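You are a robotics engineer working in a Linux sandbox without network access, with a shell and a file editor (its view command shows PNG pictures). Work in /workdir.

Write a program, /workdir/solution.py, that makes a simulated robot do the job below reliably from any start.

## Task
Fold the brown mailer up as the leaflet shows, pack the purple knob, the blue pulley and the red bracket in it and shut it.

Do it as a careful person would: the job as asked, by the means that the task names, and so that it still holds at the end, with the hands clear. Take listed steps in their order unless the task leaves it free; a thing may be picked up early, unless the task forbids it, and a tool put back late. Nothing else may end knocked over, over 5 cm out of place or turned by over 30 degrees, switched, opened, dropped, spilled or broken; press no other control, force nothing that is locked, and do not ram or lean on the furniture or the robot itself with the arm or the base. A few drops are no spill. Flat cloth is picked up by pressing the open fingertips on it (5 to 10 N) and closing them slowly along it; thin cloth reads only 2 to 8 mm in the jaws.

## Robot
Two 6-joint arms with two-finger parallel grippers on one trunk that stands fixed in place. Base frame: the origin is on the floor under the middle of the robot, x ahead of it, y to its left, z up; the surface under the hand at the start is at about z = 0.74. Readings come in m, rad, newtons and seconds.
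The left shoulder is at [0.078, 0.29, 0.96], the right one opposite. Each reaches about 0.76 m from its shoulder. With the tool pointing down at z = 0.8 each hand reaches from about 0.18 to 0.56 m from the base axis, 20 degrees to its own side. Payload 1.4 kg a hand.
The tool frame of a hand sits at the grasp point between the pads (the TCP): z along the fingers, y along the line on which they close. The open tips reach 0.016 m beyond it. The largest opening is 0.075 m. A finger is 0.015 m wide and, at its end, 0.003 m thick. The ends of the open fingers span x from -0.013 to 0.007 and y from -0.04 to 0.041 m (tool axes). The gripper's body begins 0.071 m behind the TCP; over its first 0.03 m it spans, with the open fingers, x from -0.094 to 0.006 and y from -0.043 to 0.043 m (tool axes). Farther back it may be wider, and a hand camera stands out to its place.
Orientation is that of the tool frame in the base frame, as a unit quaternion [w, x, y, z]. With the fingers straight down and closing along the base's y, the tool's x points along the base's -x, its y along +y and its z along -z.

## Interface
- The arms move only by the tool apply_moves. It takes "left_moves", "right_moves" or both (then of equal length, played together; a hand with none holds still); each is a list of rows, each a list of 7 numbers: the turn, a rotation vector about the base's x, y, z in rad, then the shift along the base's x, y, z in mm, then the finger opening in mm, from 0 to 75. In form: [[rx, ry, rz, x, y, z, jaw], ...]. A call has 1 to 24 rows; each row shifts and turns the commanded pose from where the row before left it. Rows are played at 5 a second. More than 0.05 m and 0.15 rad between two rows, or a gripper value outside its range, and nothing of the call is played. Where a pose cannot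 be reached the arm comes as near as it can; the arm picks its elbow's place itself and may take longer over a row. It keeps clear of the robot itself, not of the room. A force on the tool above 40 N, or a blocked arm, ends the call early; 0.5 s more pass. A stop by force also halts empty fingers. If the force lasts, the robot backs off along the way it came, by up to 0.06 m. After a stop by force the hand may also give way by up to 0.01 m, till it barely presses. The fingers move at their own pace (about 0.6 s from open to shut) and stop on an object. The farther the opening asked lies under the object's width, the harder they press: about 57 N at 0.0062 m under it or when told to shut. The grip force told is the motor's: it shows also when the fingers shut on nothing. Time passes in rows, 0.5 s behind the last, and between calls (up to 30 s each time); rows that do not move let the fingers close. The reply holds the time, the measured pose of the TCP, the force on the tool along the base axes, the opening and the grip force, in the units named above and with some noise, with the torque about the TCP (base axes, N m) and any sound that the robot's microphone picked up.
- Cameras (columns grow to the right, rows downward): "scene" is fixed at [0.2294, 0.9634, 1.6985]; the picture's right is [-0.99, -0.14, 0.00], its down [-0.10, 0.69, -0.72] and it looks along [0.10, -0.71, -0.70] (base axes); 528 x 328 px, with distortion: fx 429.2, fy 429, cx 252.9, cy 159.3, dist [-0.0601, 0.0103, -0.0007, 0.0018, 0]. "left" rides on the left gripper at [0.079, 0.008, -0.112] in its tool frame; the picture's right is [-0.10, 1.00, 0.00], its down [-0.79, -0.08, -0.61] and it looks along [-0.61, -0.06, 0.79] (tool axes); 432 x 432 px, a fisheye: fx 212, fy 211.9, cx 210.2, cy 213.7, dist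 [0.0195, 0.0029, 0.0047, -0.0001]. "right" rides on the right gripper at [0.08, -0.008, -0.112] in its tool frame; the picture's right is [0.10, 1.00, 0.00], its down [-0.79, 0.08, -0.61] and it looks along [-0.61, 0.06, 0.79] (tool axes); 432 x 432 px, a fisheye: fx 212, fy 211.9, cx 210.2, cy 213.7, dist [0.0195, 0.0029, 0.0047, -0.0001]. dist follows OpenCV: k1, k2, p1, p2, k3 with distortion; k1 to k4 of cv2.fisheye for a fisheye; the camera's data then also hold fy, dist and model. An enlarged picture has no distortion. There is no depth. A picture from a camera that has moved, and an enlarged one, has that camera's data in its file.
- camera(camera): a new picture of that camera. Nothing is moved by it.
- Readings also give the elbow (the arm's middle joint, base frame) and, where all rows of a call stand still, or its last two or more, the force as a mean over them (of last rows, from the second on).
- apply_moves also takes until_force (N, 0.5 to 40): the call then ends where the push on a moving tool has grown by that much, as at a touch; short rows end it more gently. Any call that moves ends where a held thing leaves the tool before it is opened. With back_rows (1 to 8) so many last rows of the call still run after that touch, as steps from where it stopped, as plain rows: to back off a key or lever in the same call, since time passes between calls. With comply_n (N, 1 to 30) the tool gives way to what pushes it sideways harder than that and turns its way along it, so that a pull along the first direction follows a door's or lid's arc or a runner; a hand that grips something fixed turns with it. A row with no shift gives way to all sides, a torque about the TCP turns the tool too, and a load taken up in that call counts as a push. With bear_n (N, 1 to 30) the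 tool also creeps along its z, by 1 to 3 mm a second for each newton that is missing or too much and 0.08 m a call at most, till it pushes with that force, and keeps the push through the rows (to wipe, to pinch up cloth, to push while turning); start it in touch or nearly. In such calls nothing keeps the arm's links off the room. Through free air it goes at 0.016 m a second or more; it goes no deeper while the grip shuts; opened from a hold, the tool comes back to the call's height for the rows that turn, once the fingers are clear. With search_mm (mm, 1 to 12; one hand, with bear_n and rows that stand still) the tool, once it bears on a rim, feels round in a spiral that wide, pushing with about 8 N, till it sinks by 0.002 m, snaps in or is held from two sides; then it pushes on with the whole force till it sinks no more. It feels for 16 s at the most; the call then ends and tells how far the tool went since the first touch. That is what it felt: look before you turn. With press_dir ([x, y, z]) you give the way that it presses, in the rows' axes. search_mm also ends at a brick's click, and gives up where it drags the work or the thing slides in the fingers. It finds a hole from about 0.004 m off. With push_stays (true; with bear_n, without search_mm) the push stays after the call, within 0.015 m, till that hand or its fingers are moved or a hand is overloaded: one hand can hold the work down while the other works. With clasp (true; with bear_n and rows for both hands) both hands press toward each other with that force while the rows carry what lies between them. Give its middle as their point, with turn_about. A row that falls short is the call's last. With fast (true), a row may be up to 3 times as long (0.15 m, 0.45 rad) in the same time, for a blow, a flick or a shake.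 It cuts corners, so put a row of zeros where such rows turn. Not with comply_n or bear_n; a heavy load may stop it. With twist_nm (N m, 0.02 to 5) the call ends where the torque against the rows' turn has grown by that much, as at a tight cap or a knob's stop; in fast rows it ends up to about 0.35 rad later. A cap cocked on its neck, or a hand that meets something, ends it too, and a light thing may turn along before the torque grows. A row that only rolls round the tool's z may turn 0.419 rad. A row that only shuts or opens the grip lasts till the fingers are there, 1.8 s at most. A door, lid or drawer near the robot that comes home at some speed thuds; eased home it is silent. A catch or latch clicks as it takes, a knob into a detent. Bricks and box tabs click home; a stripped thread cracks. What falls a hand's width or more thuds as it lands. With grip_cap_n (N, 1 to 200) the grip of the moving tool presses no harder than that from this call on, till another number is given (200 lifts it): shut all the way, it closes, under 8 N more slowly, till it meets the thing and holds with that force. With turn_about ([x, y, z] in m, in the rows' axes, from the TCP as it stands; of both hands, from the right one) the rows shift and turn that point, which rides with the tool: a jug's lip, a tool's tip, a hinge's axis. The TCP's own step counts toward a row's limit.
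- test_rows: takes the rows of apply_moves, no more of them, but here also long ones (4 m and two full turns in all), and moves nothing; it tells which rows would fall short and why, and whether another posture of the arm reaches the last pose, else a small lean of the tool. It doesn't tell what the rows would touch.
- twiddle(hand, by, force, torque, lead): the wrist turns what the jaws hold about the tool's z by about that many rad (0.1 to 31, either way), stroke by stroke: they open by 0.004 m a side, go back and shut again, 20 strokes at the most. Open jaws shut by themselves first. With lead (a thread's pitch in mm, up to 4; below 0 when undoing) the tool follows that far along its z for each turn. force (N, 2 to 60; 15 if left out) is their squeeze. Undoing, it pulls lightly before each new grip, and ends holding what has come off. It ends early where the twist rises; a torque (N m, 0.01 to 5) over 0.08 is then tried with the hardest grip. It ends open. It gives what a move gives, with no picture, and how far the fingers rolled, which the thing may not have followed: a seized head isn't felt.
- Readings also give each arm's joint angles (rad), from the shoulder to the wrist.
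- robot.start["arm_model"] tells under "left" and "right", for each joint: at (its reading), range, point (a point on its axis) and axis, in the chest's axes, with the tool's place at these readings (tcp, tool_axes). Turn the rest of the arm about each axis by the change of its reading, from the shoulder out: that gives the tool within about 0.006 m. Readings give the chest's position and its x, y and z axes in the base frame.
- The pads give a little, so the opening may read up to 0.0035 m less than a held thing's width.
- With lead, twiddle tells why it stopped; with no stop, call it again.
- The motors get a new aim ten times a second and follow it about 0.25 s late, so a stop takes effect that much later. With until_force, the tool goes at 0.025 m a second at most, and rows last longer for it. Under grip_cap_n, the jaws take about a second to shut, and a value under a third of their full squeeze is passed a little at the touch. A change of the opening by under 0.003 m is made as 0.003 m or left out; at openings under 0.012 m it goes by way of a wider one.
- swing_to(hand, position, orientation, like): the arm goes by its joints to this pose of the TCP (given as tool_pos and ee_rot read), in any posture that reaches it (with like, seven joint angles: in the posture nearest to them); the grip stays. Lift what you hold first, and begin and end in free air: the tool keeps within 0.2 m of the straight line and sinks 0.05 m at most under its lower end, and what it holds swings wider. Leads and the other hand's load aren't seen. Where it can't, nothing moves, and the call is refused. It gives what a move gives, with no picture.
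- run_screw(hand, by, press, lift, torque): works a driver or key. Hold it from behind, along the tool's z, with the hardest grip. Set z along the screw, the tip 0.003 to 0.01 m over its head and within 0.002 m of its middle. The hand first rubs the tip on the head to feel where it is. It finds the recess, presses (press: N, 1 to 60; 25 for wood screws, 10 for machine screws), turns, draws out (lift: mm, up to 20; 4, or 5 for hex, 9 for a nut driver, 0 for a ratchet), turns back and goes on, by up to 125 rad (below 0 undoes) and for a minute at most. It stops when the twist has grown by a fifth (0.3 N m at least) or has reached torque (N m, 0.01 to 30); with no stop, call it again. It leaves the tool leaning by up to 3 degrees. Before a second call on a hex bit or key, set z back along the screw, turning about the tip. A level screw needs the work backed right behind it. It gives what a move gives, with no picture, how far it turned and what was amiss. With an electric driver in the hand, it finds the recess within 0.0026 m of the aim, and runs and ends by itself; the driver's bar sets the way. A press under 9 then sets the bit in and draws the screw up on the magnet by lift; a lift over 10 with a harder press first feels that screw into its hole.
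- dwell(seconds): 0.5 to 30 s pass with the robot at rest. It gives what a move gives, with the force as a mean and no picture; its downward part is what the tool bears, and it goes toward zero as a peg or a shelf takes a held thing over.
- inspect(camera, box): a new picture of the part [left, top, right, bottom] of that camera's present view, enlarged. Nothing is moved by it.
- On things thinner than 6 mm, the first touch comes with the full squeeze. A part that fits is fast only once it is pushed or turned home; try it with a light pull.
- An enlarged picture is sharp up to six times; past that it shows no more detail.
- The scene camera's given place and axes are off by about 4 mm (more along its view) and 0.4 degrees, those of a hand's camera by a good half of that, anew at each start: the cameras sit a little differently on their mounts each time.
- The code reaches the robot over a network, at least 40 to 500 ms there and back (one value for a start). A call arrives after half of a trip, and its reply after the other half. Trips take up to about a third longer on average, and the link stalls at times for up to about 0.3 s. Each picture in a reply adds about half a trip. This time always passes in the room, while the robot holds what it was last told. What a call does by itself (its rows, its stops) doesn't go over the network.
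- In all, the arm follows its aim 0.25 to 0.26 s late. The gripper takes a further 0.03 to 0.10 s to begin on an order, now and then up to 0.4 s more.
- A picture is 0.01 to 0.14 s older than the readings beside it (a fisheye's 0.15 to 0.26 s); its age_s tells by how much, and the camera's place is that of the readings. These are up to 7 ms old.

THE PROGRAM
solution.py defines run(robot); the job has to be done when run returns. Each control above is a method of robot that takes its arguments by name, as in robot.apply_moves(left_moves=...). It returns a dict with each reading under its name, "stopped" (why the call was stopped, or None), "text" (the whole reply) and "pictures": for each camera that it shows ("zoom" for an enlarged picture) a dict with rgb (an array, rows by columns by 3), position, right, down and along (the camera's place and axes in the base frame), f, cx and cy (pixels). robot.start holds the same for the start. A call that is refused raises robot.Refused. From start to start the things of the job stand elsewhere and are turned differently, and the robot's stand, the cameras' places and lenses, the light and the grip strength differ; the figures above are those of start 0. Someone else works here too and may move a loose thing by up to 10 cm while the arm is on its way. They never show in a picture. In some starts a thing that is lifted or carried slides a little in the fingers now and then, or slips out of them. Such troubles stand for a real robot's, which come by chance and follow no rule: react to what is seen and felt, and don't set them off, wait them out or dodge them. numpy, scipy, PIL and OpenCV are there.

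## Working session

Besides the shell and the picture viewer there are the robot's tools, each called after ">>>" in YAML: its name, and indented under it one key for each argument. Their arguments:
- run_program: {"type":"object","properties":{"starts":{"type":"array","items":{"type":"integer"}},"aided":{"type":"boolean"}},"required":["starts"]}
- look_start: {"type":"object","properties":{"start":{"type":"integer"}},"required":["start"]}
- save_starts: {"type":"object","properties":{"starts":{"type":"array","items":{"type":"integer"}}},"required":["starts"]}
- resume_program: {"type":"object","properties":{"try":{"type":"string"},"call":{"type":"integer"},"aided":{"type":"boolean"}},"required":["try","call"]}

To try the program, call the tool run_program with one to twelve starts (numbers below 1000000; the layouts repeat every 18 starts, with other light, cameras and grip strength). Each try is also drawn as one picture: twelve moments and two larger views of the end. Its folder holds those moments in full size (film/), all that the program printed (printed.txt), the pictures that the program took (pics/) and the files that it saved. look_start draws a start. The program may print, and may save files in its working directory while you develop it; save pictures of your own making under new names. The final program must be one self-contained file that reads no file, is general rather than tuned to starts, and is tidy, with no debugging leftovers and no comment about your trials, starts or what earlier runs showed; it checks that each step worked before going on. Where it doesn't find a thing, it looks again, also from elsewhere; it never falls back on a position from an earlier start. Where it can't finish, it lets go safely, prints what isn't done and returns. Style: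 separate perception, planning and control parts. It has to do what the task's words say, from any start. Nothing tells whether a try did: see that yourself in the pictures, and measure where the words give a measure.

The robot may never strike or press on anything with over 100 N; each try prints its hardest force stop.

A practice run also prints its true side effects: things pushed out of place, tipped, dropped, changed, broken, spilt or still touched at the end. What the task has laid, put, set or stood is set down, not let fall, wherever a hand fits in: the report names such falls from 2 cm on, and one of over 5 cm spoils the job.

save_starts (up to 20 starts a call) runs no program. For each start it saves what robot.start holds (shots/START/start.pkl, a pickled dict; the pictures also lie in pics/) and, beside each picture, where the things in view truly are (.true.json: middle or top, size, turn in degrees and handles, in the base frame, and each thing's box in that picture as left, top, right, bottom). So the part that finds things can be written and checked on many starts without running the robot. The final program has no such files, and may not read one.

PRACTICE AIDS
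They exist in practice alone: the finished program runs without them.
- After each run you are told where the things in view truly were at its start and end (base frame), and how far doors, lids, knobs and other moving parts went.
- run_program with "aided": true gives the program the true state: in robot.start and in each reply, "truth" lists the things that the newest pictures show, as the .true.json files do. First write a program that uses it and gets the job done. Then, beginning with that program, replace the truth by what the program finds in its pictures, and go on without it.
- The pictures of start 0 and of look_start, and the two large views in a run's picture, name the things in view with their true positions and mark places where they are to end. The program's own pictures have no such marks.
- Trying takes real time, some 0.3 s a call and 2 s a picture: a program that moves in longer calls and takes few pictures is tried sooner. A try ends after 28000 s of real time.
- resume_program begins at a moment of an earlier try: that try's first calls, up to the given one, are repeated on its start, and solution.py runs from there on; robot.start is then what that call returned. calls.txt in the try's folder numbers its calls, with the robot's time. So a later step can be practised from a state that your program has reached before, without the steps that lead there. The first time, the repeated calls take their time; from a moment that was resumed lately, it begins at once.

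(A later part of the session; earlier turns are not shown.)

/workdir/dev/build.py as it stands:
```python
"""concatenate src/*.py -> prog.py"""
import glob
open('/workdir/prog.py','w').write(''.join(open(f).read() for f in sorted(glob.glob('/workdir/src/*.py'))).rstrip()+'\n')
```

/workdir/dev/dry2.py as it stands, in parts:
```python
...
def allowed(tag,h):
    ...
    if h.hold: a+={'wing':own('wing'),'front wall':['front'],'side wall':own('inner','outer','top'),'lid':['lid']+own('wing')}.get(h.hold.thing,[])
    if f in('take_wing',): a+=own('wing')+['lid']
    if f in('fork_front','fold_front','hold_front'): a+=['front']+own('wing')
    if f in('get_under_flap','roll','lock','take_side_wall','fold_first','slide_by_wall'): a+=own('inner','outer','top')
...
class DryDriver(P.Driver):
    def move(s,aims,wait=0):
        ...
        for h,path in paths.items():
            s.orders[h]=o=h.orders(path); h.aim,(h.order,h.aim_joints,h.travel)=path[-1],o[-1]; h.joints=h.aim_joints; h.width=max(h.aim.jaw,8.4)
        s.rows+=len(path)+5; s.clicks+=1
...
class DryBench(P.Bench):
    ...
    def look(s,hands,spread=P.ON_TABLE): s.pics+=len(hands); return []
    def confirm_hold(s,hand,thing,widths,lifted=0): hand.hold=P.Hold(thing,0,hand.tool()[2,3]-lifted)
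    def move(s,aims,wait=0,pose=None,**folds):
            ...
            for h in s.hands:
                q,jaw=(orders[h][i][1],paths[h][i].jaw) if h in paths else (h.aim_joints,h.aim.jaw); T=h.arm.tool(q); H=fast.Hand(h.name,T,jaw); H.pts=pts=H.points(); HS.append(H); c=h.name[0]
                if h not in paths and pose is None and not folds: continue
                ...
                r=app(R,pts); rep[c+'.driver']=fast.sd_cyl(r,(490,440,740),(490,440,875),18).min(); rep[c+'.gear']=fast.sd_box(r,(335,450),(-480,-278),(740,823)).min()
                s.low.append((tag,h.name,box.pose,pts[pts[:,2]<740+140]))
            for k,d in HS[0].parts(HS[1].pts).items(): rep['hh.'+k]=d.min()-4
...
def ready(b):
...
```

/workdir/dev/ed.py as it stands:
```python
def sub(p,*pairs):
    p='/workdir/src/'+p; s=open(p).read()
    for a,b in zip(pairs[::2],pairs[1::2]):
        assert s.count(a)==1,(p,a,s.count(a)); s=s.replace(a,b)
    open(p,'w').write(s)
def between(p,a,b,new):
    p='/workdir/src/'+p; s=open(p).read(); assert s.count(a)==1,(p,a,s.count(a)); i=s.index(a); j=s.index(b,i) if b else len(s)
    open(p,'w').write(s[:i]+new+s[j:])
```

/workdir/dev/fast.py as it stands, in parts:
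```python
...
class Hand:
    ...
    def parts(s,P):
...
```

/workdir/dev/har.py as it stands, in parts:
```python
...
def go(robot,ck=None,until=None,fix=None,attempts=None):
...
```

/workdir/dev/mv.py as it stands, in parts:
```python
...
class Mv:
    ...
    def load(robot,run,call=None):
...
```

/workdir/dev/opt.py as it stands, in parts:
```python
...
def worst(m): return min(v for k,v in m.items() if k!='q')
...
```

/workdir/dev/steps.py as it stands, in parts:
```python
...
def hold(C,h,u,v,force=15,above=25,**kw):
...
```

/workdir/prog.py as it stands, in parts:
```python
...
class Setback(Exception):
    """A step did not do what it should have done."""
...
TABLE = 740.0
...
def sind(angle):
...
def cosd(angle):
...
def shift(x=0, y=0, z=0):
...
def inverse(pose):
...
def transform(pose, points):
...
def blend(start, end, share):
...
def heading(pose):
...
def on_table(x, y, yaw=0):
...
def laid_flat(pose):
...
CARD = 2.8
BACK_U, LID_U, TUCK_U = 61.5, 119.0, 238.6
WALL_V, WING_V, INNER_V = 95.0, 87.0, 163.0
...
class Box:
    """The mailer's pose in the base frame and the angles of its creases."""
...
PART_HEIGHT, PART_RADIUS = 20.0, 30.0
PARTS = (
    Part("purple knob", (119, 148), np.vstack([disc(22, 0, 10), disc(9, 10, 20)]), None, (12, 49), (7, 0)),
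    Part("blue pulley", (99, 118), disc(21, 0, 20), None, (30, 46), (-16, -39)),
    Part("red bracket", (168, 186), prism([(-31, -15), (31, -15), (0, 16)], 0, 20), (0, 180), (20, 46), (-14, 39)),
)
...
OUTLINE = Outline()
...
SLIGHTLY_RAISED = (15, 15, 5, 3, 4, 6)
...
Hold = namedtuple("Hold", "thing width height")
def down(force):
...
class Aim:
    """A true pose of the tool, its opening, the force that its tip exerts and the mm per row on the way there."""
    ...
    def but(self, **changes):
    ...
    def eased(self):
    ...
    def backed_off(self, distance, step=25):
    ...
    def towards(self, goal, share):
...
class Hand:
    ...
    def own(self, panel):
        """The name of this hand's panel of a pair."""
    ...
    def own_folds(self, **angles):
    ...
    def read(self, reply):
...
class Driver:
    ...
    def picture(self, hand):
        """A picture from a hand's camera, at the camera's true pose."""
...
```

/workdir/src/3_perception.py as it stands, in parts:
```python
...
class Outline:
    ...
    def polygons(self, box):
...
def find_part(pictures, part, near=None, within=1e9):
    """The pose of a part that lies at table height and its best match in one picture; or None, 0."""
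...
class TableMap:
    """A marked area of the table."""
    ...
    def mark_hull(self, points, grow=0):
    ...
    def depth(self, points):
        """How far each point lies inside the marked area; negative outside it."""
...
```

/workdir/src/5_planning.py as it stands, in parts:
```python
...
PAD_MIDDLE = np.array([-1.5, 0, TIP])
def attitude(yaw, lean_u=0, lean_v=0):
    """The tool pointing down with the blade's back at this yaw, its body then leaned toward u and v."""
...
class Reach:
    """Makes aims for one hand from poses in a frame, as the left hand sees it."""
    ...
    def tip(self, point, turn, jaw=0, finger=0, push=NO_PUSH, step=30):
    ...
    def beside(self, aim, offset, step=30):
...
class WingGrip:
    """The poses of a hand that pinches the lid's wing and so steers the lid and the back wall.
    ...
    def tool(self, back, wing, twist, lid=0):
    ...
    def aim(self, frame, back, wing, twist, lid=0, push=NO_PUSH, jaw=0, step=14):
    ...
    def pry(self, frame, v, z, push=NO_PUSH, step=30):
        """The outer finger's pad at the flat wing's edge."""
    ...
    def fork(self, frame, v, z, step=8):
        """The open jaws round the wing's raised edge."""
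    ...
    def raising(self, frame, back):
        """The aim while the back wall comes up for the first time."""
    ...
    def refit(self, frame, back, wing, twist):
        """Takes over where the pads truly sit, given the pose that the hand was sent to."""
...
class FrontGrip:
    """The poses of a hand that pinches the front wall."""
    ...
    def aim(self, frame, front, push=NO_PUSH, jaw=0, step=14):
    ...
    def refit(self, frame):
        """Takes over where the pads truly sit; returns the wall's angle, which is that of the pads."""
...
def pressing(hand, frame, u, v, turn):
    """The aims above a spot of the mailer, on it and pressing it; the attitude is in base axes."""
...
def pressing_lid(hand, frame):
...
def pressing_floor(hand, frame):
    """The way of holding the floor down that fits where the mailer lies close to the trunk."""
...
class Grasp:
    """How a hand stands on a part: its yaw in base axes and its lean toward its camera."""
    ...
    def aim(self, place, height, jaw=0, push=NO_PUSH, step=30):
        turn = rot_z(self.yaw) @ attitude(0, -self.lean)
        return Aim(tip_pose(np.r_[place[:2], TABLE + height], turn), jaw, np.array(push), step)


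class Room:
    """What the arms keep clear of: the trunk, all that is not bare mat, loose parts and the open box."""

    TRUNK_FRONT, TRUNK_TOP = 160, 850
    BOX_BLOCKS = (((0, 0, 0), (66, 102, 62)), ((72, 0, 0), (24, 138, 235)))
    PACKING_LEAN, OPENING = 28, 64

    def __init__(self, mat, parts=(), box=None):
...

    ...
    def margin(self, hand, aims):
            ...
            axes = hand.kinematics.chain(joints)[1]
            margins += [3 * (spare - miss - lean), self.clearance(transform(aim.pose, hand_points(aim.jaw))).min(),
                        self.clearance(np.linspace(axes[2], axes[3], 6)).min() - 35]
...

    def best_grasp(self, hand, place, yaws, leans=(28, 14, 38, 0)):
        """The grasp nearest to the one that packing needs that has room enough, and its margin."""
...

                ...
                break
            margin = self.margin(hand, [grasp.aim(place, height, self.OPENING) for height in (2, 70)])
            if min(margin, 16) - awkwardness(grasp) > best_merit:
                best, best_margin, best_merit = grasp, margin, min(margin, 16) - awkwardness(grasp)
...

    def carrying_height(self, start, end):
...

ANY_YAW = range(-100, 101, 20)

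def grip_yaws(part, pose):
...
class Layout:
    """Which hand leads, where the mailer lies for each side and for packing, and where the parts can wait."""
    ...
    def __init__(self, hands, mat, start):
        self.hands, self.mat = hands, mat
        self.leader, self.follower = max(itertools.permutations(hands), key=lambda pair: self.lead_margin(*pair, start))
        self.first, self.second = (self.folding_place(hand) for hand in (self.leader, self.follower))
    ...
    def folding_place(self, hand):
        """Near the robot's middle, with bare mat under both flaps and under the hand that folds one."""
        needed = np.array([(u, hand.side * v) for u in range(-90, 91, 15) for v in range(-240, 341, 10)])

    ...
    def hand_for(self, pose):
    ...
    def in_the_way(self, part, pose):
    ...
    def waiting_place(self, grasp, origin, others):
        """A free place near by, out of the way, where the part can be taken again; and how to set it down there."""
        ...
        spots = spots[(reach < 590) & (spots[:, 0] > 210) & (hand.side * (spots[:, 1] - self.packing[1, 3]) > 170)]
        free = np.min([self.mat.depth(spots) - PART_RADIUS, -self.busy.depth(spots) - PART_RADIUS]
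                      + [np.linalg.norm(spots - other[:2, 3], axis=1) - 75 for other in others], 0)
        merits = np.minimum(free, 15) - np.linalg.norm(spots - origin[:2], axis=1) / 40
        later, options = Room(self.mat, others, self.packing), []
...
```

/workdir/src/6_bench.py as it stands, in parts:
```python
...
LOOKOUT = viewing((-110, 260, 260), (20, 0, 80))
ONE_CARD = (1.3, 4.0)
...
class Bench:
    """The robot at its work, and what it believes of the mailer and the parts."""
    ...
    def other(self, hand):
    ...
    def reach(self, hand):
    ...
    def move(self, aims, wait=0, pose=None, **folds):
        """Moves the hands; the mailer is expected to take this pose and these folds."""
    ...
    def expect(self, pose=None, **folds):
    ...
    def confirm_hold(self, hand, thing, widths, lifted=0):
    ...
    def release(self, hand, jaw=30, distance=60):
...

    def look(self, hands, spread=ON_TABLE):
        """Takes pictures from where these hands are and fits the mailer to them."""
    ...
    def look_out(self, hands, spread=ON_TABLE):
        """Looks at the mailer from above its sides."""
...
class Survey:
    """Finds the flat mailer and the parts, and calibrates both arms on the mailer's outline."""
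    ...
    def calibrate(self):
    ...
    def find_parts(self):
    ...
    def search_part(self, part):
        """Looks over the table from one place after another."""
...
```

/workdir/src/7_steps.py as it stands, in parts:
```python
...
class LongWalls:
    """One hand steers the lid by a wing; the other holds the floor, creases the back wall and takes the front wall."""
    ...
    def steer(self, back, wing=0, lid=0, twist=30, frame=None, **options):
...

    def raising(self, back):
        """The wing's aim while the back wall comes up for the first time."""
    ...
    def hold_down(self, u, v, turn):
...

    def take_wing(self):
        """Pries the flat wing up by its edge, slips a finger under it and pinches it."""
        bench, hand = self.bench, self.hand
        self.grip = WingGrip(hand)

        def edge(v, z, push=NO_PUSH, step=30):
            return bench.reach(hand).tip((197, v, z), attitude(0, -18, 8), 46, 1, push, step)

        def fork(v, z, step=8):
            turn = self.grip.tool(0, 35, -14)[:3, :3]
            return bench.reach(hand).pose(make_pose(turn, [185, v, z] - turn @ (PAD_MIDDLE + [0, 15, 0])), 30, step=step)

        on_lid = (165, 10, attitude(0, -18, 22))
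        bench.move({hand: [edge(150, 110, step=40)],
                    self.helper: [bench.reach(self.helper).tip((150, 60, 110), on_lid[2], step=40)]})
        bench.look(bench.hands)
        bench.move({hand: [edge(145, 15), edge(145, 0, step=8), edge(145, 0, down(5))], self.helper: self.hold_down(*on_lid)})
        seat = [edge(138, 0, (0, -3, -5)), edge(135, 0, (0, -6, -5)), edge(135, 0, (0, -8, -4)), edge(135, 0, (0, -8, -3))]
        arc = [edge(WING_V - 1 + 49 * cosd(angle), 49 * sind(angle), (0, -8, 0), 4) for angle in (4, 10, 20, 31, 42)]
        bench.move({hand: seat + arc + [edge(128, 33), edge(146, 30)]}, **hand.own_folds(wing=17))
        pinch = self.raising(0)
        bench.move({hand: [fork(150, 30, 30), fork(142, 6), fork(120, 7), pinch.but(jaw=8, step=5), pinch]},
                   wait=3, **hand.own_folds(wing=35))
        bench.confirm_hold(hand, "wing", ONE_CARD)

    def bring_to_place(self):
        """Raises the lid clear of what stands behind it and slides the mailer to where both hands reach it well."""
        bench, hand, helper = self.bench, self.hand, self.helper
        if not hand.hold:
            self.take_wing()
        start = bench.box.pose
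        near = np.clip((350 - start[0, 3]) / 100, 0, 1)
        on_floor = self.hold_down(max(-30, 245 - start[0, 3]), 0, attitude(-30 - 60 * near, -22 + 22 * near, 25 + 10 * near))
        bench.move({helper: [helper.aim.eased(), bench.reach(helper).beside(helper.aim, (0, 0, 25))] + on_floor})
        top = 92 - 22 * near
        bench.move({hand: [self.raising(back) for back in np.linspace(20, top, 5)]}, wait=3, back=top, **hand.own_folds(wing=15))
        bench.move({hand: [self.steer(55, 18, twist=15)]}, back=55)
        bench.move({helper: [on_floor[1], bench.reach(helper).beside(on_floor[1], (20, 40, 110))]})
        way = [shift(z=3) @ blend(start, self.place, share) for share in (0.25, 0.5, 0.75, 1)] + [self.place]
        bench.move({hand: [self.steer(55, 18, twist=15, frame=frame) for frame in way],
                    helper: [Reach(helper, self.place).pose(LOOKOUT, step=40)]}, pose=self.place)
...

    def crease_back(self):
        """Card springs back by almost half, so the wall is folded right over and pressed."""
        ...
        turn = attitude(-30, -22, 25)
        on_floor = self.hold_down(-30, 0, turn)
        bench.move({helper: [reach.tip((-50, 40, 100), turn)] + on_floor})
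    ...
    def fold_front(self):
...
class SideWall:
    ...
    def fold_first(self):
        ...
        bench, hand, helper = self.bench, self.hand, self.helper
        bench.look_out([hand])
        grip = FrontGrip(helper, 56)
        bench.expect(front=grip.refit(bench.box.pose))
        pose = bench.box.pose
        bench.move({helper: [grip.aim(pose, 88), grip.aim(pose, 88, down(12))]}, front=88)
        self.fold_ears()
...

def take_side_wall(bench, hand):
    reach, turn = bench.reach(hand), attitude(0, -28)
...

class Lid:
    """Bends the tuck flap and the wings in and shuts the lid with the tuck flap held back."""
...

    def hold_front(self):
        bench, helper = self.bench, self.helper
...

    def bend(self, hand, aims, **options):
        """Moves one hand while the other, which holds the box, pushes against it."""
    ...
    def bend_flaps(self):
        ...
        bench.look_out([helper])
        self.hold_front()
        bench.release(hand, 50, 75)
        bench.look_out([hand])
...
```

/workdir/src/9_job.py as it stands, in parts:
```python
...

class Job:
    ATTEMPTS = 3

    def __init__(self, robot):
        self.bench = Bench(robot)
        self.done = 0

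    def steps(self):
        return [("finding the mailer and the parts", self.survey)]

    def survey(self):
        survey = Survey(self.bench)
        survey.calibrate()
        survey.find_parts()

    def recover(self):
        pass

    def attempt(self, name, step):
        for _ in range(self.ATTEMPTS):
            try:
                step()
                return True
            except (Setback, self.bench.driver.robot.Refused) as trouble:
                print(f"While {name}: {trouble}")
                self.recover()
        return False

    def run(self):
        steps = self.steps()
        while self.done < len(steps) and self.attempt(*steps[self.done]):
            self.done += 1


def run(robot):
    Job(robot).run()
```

```bash
cd /workdir && python3 - <<'E'
import sys; sys.path.insert(0,'dev')
from ed import *
sub('5_planning.py','margins += [3 * (spare - miss - lean), self','margins += [3 * (spare - lean) - 20 * miss, self',
'''        self.hands, self.mat = hands, mat
''','''        self.hands, self.mat, self.blank = hands, mat, TableMap()
        for polygon in OUTLINE.polygons(Box(start)):
            self.blank.mark_hull(polygon)
''','''        free = np.min([self.mat.depth(spots) - PART_RADIUS, -self.busy.depth(spots) - PART_RADIUS]
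                      + [np.linalg.norm(spots - other[:2, 3], axis=1) - 75 for other in others], 0)
''','''        free = np.min([self.mat.depth(spots), -self.busy.depth(spots), -self.blank.depth(spots)]
                      + [np.linalg.norm(spots - other[:2, 3], axis=1) - 45 for other in others], 0) - PART_RADIUS
''')
between('7_steps.py','    def raising(self, back):','    def crease_back(self):','''    def take_wing(self):
        self.grip = WingGrip(self.hand)
        if self.bench.box["back"] < 25:
            self.pry_wing()
        else:
            self.pinch_raised_wing()
        self.bench.confirm_hold(self.hand, "wing", ONE_CARD)

    def pry_wing(self):
        """Pries the flat wing up by its edge, slips a finger under it and pinches it."""
        bench, hand, helper, grip = self.bench, self.hand, self.helper, self.grip
        before = bench.box.pose
        bench.move({hand: [grip.pry(before, 150, 110, step=40)],
                    helper: [bench.reach(helper).beside(pressing_lid(helper, before)[0], (-15, 50, 80), 40)]}, wait=1)
        bench.look(bench.hands)
        frame = bench.box.pose
        if np.linalg.norm((frame - before)[:3, 3]) > 25:
            raise Setback("the mailer has been moved")

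        def edge(*spot, **options):
            return grip.pry(frame, *spot, **options)

        bench.move({hand: [edge(145, 15), edge(145, 0, step=8), edge(145, 0, down(5))], helper: pressing_lid(helper, frame)}, back=0)
        seat = [edge(138, 0, (0, -3, -5)), edge(135, 0, (0, -6, -5)), edge(135, 0, (0, -8, -4)), edge(135, 0, (0, -8, -3))]
        arc = [edge(WING_V - 1 + 49 * cosd(angle), 49 * sind(angle), (0, -8, 0), 4) for angle in (4, 10, 20, 31, 42)]
        bench.move({hand: seat + arc + [edge(128, 33), edge(146, 30)]}, **hand.own_folds(wing=17))
        pinch = grip.raising(frame, 0)
        bench.move({hand: [grip.fork(frame, 150, 30, 30), grip.fork(frame, 142, 6), grip.fork(frame, 120, 7),
                           pinch.but(jaw=8, step=5), pinch]}, wait=3, **hand.own_folds(wing=35))

    def pinch_raised_wing(self):
        bench, hand, box = self.bench, self.hand, self.bench.box
        astride = self.steer(box["back"], box[hand.own("wing")], box["lid"], np.interp(box["back"], [25, 75], [0, 30]), jaw=44)
        off = astride.backed_off(55)
        bench.move({hand: [bench.reach(hand).beside(off, (-30, 20, 50)), off, astride, astride.but(jaw=10), astride.but(jaw=0)]}, wait=3)

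    def bring_to_place(self):
        """Raises the lid clear of what stands behind it and slides the mailer to where both hands reach it well."""
        bench, hand, helper = self.bench, self.hand, self.helper
        self.take_wing()
        start, on_floor = bench.box.pose, pressing_floor(helper, bench.box.pose)
        bench.move({helper: [helper.aim.eased(), bench.reach(helper).beside(helper.aim, (0, 0, 25))] + on_floor})
        backs = [back for back in (20, 33, 46, 59) if back > bench.box["back"]] + [72]
        bench.move({hand: [self.grip.raising(start, back) for back in backs]}, wait=6, back=72, **hand.own_folds(wing=19))
        bench.move({hand: [self.grip.raising(start, 48)]}, back=48)
        bench.move({helper: [on_floor[1], bench.reach(helper).beside(on_floor[1], (10, 50, 110))]})
        way = [shift(z=3) @ blend(start, self.place, share) for share in (0.25, 0.5, 0.75, 1)]
        bench.move({hand: [self.grip.raising(frame, back) for frame, back in zip(way, (49, 51, 53, 55))]
                    + [self.steer(55, 18, twist=15, frame=self.place)],
                    helper: [Reach(helper, self.place).pose(LOOKOUT, step=40)]}, wait=1, pose=self.place, back=55)
        bench.look([helper], SLIGHTLY_RAISED)
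        bench.expect(laid_flat(bench.box.pose))
        self.grip.refit(bench.box.pose, 55, 18, 15)

''')
sub('7_steps.py','on_floor = self.hold_down(-30, 0, turn)','on_floor = pressing(helper, bench.box.pose, -30, 0, turn)',
'''        bench, hand, helper = self.bench, self.hand, self.helper
        start = bench.box.pose
        air =''','''        bench, hand, helper = self.bench, self.hand, self.helper
        if not hand.hold:
            self.take_wing()
        start = bench.box.pose
        air =''',
'''        bench.look_out([hand])
        grip = FrontGrip(helper, 56)
''','''        bench.look_out([hand])
        if not helper.hold:
            take_front_wall(bench, helper, 56)
        grip = FrontGrip(helper, 56)
''',
'''def take_side_wall(bench, hand):''','''def take_front_wall(bench, hand, v):
    grip, pose, front = FrontGrip(hand, v), bench.box.pose, bench.box["front"]
    astride = grip.aim(pose, front, jaw=40)
    off = astride.backed_off(60, 30)
    bench.move({hand: [bench.reach(hand).beside(off, (0, 130, 40)), off, astride]})
    bench.move({hand: [astride.but(jaw=12), astride.but(jaw=0), astride.but(jaw=0), grip.aim(pose, front, down(10))]}, wait=2)
    bench.confirm_hold(hand, "front wall", ONE_CARD)


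def take_side_wall(bench, hand):''','        self.hold_front()\n','        take_front_wall(bench, helper, 30)\n',
'''class Lid:''','''class Porter:
    """Moves the parts: out of the way before the folding, and into the box after it."""

    GRIP_HEIGHT = 2

    def __init__(self, bench, layout):
        self.bench, self.layout = bench, layout

    def others(self, part):
        return [pose for name, pose in self.bench.parts.items() if name != part.name]

    def sight(self, part, hand, within):
        """Looks for a part round the place where it should be."""
        pose, overlap = find_part([self.bench.driver.picture(hand)], part, self.bench.parts[part.name][:3, 3], within)
        return pose if overlap > 0.5 else None

    def pick(self, part, box=None):
        """Takes the part from the table and returns the grasp."""
        bench = self.bench
        for _ in range(4):
            believed = bench.parts[part.name]
            hand, room = self.layout.hand_for(believed), Room(bench.mat, self.others(part), box)
            grasp = room.best_grasp(hand, believed[:3, 3], grip_yaws(part, believed))[0]
            bench.move({hand: [bench.reach(hand).beside(hand.aim, (0, 0, max(0, TABLE + 140 - hand.aim.pose[2, 3]))),
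                               grasp.aim(believed[:3, 3], 130, Room.OPENING, step=40), grasp.aim(believed[:3, 3], 70, Room.OPENING)]}, wait=2)
            seen = self.sight(part, hand, 160)
            if seen is None:
                bench.move({hand: [grasp.aim(believed[:3, 3], 140, Room.OPENING)]})
                seen = Survey(bench).search_part(part)
            bench.parts[part.name] = seen
            yaw = min(grip_yaws(part, seen), key=lambda option: abs(option - grasp.yaw))
            if np.linalg.norm((seen - believed)[:3, 3]) < 15 and abs(yaw - grasp.yaw) < 20:
                return self.grip(part, replace(grasp, yaw=yaw))
        raise Setback(f"the {part.name} does not stay in one place")

    def grip(self, part, grasp):
        bench, hand, place = self.bench, grasp.hand, self.bench.parts[part.name][:3, 3]
        astride = grasp.aim(place, self.GRIP_HEIGHT, Room.OPENING, step=8)
        bench.move({hand: [grasp.aim(place, 35, Room.OPENING), astride, astride, astride.but(jaw=0)]}, wait=3)
        bench.confirm_hold(hand, part.name, part.widths)
        return grasp

    def set_down(self, grasp, place, floor=0):
        """Lowers the held part until it stands, opens the jaws a little and leaves."""
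        bench, hand = self.bench, grasp.hand
        height = floor + self.GRIP_HEIGHT
        bench.move({hand: [grasp.aim(place, height + 22, step=14), grasp.aim(place, height, step=6),
                           grasp.aim(place, height, push=down(4))]}, wait=1)
        opened = grasp.aim(place, height, hand.width + 9)
        hand.hold = None
        bench.move({hand: [opened.but(jaw=0), opened, opened, grasp.aim(place, 40, opened.jaw, step=12),
                           grasp.aim(place, 100, opened.jaw)]}, wait=2)

    def clear_the_way(self):
        bench = self.bench
        for part in PARTS * 2:
            if self.layout.in_the_way(part, bench.parts[part.name]):
                self.put_aside(part)

    def put_aside(self, part):
        bench = self.bench
        grasp = self.pick(part)
        origin = bench.parts[part.name]
        spot, setting = self.layout.waiting_place(grasp, origin[:3, 3], self.others(part))
        height = Room(bench.mat).carrying_height(origin[:3, 3], spot)
        bench.move({grasp.hand: [grasp.aim(origin[:3, 3], height, step=14), setting.aim(spot, height, step=20)]})
        self.set_down(setting, spot)
        bench.parts[part.name] = on_table(*spot, heading(origin) + setting.yaw - grasp.yaw)
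        seen = self.sight(part, grasp.hand, 160)
        bench.parts[part.name] = Survey(bench).search_part(part) if seen is None else seen

    def is_inside(self, part):
        u, v, _ = transform(inverse(self.bench.box.pose), self.bench.parts[part.name][:3, 3])
        return abs(u) < BACK_U and abs(v) < WING_V

    def beside_box(self, hand, jaw=0):
        return self.bench.reach(hand).tip((-25, 235, 95), attitude(0, -Room.PACKING_LEAN), jaw, step=30)

    def pack(self, part):
        bench = self.bench
        bench.move({hand: [self.beside_box(hand, Room.OPENING)] for hand in bench.hands})
        grasp = self.pick(part, bench.box.pose)
        hand, origin = grasp.hand, bench.parts[part.name][:3, 3]
        placing = Grasp(hand, heading(bench.box.pose), Room.PACKING_LEAN)
        slot, before_slot = (transform(bench.box.pose, (*part.slot, 0) + np.array(offset)) for offset in ((0, 0, 0), (-8, 0, 0)))
        bench.move({hand: [grasp.aim(origin, 95, step=14), self.beside_box(hand), placing.aim(before_slot, 80, step=20)]})
        self.set_down(placing, slot, CARD)
        bench.parts[part.name] = on_table(*slot[:2])
        seen = self.sight(part, hand, 80)
        bench.move({hand: [self.beside_box(hand, hand.aim.jaw)]})
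        bench.parts[part.name] = Survey(bench).search_part(part) if seen is None else seen
        if not self.is_inside(part):
            raise Setback(f"the {part.name} did not land in the box")


class Lid:''')
between('7_steps.py','    def hold_front(self):','    def bend(self, hand','')
between('9_job.py','class Job:','    def attempt(self','''class Job:
    """Does the steps in their order and tries a step again after a setback."""

    ATTEMPTS = 3

    def __init__(self, robot):
        self.bench = Bench(robot)
        self.layout = self.long_walls = None
        self.done = 0

    def steps(self):
        return [("finding the mailer and the parts", self.survey), ("making room", self.make_room),
                ("folding the back wall", self.back_wall), ("folding the front wall", self.front_wall),
                ("folding the first side", self.first_side), ("folding the second side", self.second_side),
                ("packing the parts", self.pack), ("bending the lid's flaps", self.flaps), ("shutting the lid", self.shut)]

    def survey(self):
        survey = Survey(self.bench)
        survey.calibrate()
        survey.find_parts()

    def make_room(self):
        bench = self.bench
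        self.layout = Layout(bench.hands, bench.mat, bench.box.pose)
        self.long_walls = LongWalls(bench, self.layout.leader, self.layout.first)
        bench.move({hand: [Reach(hand, self.layout.packing).tip((-30, 230, 150), attitude(0, -20), step=40)] for hand in bench.hands})
        Porter(bench, self.layout).clear_the_way()

    def back_wall(self):
        self.long_walls.bring_to_place()
        self.long_walls.crease_back()

    def front_wall(self):
        self.long_walls.fold_front()

    def first_side(self):
        SideWall(self.bench, self.layout.leader).fold_first()

    def second_side(self):
        SideWall(self.bench, self.layout.follower).fold_second(self.layout.second)

    def pack(self):
        bench, porter = self.bench, Porter(self.bench, self.layout)
        if self.layout.leader.hold:
            slide_by_wall(bench, self.layout.leader, self.layout.packing)
            bench.release(self.layout.leader)
        bench.look_out(bench.hands)
        for part in PARTS:
            if not porter.is_inside(part):
                porter.pack(part)

    def flaps(self):
        Lid(self.bench, self.layout.leader).bend_flaps()

    def shut(self):
        Lid(self.bench, self.layout.leader).shut()

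    def recover(self):
        """Sets down what is held, takes both hands out of the way and looks at the mailer anew."""
        try:
            self.bench.withdraw()
            if self.done:
                self.bench.look_out(self.bench.hands)
        except (Setback, self.bench.driver.robot.Refused) as trouble:
            print(f"While recovering: {trouble}")

''')
sub('9_job.py','''            self.done += 1
''','''            self.done += 1
        if self.done < len(steps):
            print("Not done:", "; ".join(name for name, _ in steps[self.done:]))
''')
sub('6_bench.py','''    def look(self, hands''','''    def withdraw(self):
        """Lowers what the hands hold to the table, lets go and draws both hands back."""
        lowered = {hand: Aim(shift(z=min(0, hand.hold.height - hand.aim.pose[2, 3])) @ hand.aim.pose, step=10)
                   if hand.hold else hand.aim.eased() for hand in self.hands}
        opened = {hand: aim.but(jaw=np.clip(hand.width + 12, 30, 75)) for hand, aim in lowered.items()}
        for hand in self.hands:
            hand.hold = None
        self.move({hand: [lowered[hand], opened[hand], opened[hand], opened[hand].backed_off(70)] for hand in self.hands})

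    def look(self, hands''')
s=open('dev/dry2.py').read()
s=s.replace("'hold_front'","'take_front_wall'").replace("if f in('take_wing',)","if f in('pry_wing','pinch_raised_wing')")
s+='''
def dryjob(s,quiet=True,stride=3):
    """the job on a surveyed bench"""
    real=pickle.load(open('/workdir/dev/benches.pkl','rb'))[s]; b=DryBench(s,quiet,stride); b.mat=real.mat; ready(b)
    j=P.Job.__new__(P.Job); j.bench=b; j.done=1
    P.Porter.sight=lambda self,part,hand,within:self.bench.parts[part.name]
    grip0=P.Porter.grip
    return j
'''
s=s.replace("h.width=max(h.aim.jaw,8.4)","h.width=max(h.aim.jaw,40 if h.hold and h.hold.thing in s.partnames else 8.4)").replace("    rows=0\n","    rows=0; partnames=[p.name for p in P.PARTS]\n")
s=s.replace("hand.hold=P.Hold(thing,0,hand.tool()[2,3]-lifted)","hand.hold=P.Hold(thing,0,hand.tool()[2,3]-lifted); hand.width=40 if thing in s.parts else hand.width")
s=s.replace("T=h.arm.tool(q); H=fast","T=h.arm.tool(q); jaw=max(jaw,40) if h.hold and h.hold.thing in s.parts else jaw; H=fast")
s=s.replace("                s.low.append((tag,h.name","""                for nm,M in s.parts.items():
                    if not(h.hold and h.hold.thing==nm) and tag.split(':')[0] not in('grip','set_down','put_aside'): rep[c+'.'+nm[0]+'part']=np.maximum(np.linalg.norm(pts[:,:2]-M[:2,3],axis=1)-26,pts[:,2]-760).min()
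                s.low.append((tag,h.name""")
open('dev/dry2.py','w').write(s)
E
python3 dev/build.py; cat > dev/dryall.py <<'E'
import sys; sys.path.insert(0,'/workdir/dev')
from dry2 import *
import dry2
from multiprocessing import Pool
def one(s):
    j=dryjob(s); b=j.bench; err=''
    for name,step in j.steps()[1:int(os.environ.get('N',99))]:
        try: step()
        except P.Setback as e: err=f'{name}: {e}'; break
    return s,err,{(tag,k):v for (tag,g),(v,k) in b.worst.items()},b.driver.rows/5
if __name__=='__main__':
    S=list(map(int,sys.argv[1:])) or [0,1,2,3,6,9,10,12,14,16,17]; W={}
    for s,err,w,t in Pool(2).map(one,S):
        if err: print(s,err)
        for (tag,k),v in w.items():
            if v<float(os.environ.get('T',0)): W.setdefault((tag,k[2:] if k[1]=='.' else k),[]).append(f'{s}{k[0] if k[1]=="." else ""}:{v:.0f}')
    for (tag,k),v in sorted(W.items(),key=lambda t:int(t[0][0].split(':')[1])): print(tag,k,*v[:6],len(v) if len(v)>6 else '')
    print('t',t)
E
time python3 dev/dryall.py
```

```text
0 making room: the right arm cannot reach its aim
3 packing the parts: the left arm cannot reach its aim
get_under_flap:1590 gear 9r:-4 12r:-3 
get_under_flap:1591 gear 9r:-4 12r:-0 
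fold_first:1660 gear 10r:-2 
grip:1753 plat 16r:-4 
pack:1800 cam/wing 17l:-4 
t 540.2
real	0m37.775s
user	1m10.693s
sys	0m0.125s
```

```bash
cd /workdir && python3 - <<'E'
import sys; sys.path.insert(0,'dev')
from ed import *
sub('5_planning.py','''            margin = self.margin(hand, [grasp.aim(place, height, self.OPENING) for height in (2, 70)])
''','''            aims = [grasp.aim(place, height, self.OPENING) for height in (2, self.HOVER)]
            if self.box is not None:
                aims += [aims[1].towards(beside_box(hand, self.box), share) for share in (0.3, 0.6)]
            margin = self.margin(hand, aims)
''','PACKING_LEAN, OPENING = 28, 64','PACKING_LEAN, OPENING, HOVER = 28, 64, 105',
'''ANY_YAW = range''','''def beside_box(hand, frame, jaw=0):
    return Reach(hand, frame).tip((-25, 245, Room.HOVER), attitude(0, -Room.PACKING_LEAN), jaw)


ANY_YAW = range''','range(-240, 341, 10)','range(-240, 351, 10)')
sub('7_steps.py','''    def beside_box(self, hand, jaw=0):
        return self.bench.reach(hand).tip((-25, 235, 95), attitude(0, -Room.PACKING_LEAN), jaw, step=30)

''','','self.beside_box(hand, Room.OPENING)','beside_box(hand, bench.box.pose, Room.OPENING)',
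'''grasp.aim(origin, 95, step=14), self.beside_box(hand), placing.aim(before_slot, 80, step=20)]})''','''grasp.aim(origin, Room.HOVER, step=14), beside_box(hand, bench.box.pose),
                           placing.aim(before_slot, 80, step=20)]})''','self.beside_box(hand, hand.aim.jaw)','beside_box(hand, bench.box.pose, hand.aim.jaw)',
'''            bench.move({hand: [bench.reach(hand).beside(hand.aim, (0, 0, max(0, TABLE + 140 - hand.aim.pose[2, 3]))),
                               grasp.aim(believed[:3, 3], 130, Room.OPENING, step=40), grasp.aim(believed[:3, 3], 70, Room.OPENING)]}, wait=2)
''','''            hover = grasp.aim(believed[:3, 3], Room.HOVER, Room.OPENING, step=40)
            bench.move({hand: [hover, grasp.aim(believed[:3, 3], 70, Room.OPENING)]}, wait=2)
''','''                bench.move({hand: [grasp.aim(believed[:3, 3], 140, Room.OPENING)]})
                seen = Survey(bench).search_part(part)
            bench.parts[part.name] = seen
''','''                bench.move({hand: [hover]})
                bench.parts[part.name] = Survey(bench).search_part(part)
                continue
            bench.parts[part.name] = seen
''','''                return self.grip(part, replace(grasp, yaw=yaw))
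''','''                return self.grip(part, replace(grasp, yaw=yaw))
            bench.move({hand: [hover]})
''','grasp.aim(place, 100, opened.jaw)','grasp.aim(place, Room.HOVER, opened.jaw)')
E
python3 dev/build.py; time python3 dev/dryall.py
```

```text
0 making room: the right arm cannot reach its aim
nudge_back:1611 j5/tuck 6l:-0 14l:-0 16l:-0 17r:-0 
fold_first:1667 gear 10r:-2 
grip:1762 plat 16r:-4 
t 539.4
real	0m46.895s
user	1m28.090s
sys	0m0.079s
```

```bash
cd /workdir && cat > /tmp/a10.py <<'E'
import sys; sys.path.insert(0,'/workdir/dev')
from dry2 import *
import traceback
j=dryjob(0,False); w0=P.Layout.waiting_place
def w(self,g,o,others):
    r=w0(self,g,o,others); print(g.yaw,g.lean,o,r[0],r[1].yaw,r[1].lean,P.Room(self.mat,others,self.packing).margin(g.hand,[r[1].aim(r[0],h) for h in (2,105)])); return r
P.Layout.waiting_place=w
try: j.make_room()
except P.Setback: print(traceback.format_exc()[-900:])
E
python3 /tmp/a10.py
```

```text
20 28 [479. 291. 740.] [580. 280.] 20 28 24.67219920293229
-60 28 [ 318. -201.  740.] [ 520. -300.] -100 28 14.785867116502496
om.OPENING)]}, wait=2)
    ~~~~~~~~~~^^^^^^^^^^^^^^^^^^^^^^^^^^^^^^^^^^^^^^^^^^^^^^^^^^^^^^^^^^^^^^^^^^^^^^^
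  File "/workdir/dev/dry2.py", line 40, in move
    tag=f'{f.f_code.co_name}:{f.f_lineno}'; before=s.box; super().move(aims,wait,pose,**folds); after=s.box
                                                          ~~~~~~~~~~~~^^^^^^^^^^^^^^^^^^^^^^^^
  File "/workdir/prog.py", line 1271, in move
    self.driver.move(aims, wait)
    ~~~~~~~~~~~~~~~~^^^^^^^^^^^^
  File "/workdir/dev/dry2.py", line 26, in move
    s.orders[h]=o=h.orders(path); h.aim,(h.order,h.aim_joints,h.travel)=path[-1],o[-1]; h.joints=h.aim_joints; h.width=max(h.aim.jaw,40 if h.hold and h.hold.thing in s.partnames else 8.4)
                  ~~~~~~~~^^^^^^
  File "/workdir/prog.py", line 807, in orders
    raise Setback(f"the {self.name} arm cannot reach its aim")
prog.Setback: the right arm cannot reach its aim
```

```bash
cd /workdir && python3 - <<'E'
import sys; sys.path.insert(0,'dev')
from ed import *
sub('5_planning.py','''np.array(push), step)


class Room:''','''np.array(push), step)

    def way_from(self, start, place, height, jaw=0, step=30):
        """The aims that lead over a place, turning the way round that the wrist can go."""
        halfway = replace(self, yaw=(heading(start.pose) + self.yaw) / 2)
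        return [halfway.aim((transform(start.pose, PAD_MIDDLE) + np.r_[place[:2], 0]) / 2, height, jaw, step=step),
                self.aim(place, height, jaw, step=step)]


class Room:''')
sub('7_steps.py','''            hover = grasp.aim(believed[:3, 3], Room.HOVER, Room.OPENING, step=40)
            bench.move({hand: [hover, grasp''','''            halfway, hover = grasp.way_from(hand.aim, believed[:3, 3], Room.HOVER, Room.OPENING, 40)
            bench.move({hand: [halfway, hover, grasp''',
'''        bench.move({grasp.hand: [grasp.aim(origin[:3, 3], height, step=14), setting.aim(spot, height, step=20)]})
''','''        lifted = grasp.aim(origin[:3, 3], height, step=14)
        bench.move({grasp.hand: [lifted] + setting.way_from(lifted, spot, height, step=20)})
''')
E
python3 dev/build.py; time python3 dev/dryall.py 0 12 16 9; cat > solution.py <<'E'
import sys; sys.path.insert(0,'/workdir/dev')
import har
def run(robot): har.go(robot,attempts=2)
E
```

```text
nudge_back:1617 j5/tuck 16l:-0 
grip:1768 plat 16r:-4 
t 532.4
real	0m18.475s
user	0m34.905s
sys	0m0.090s
```

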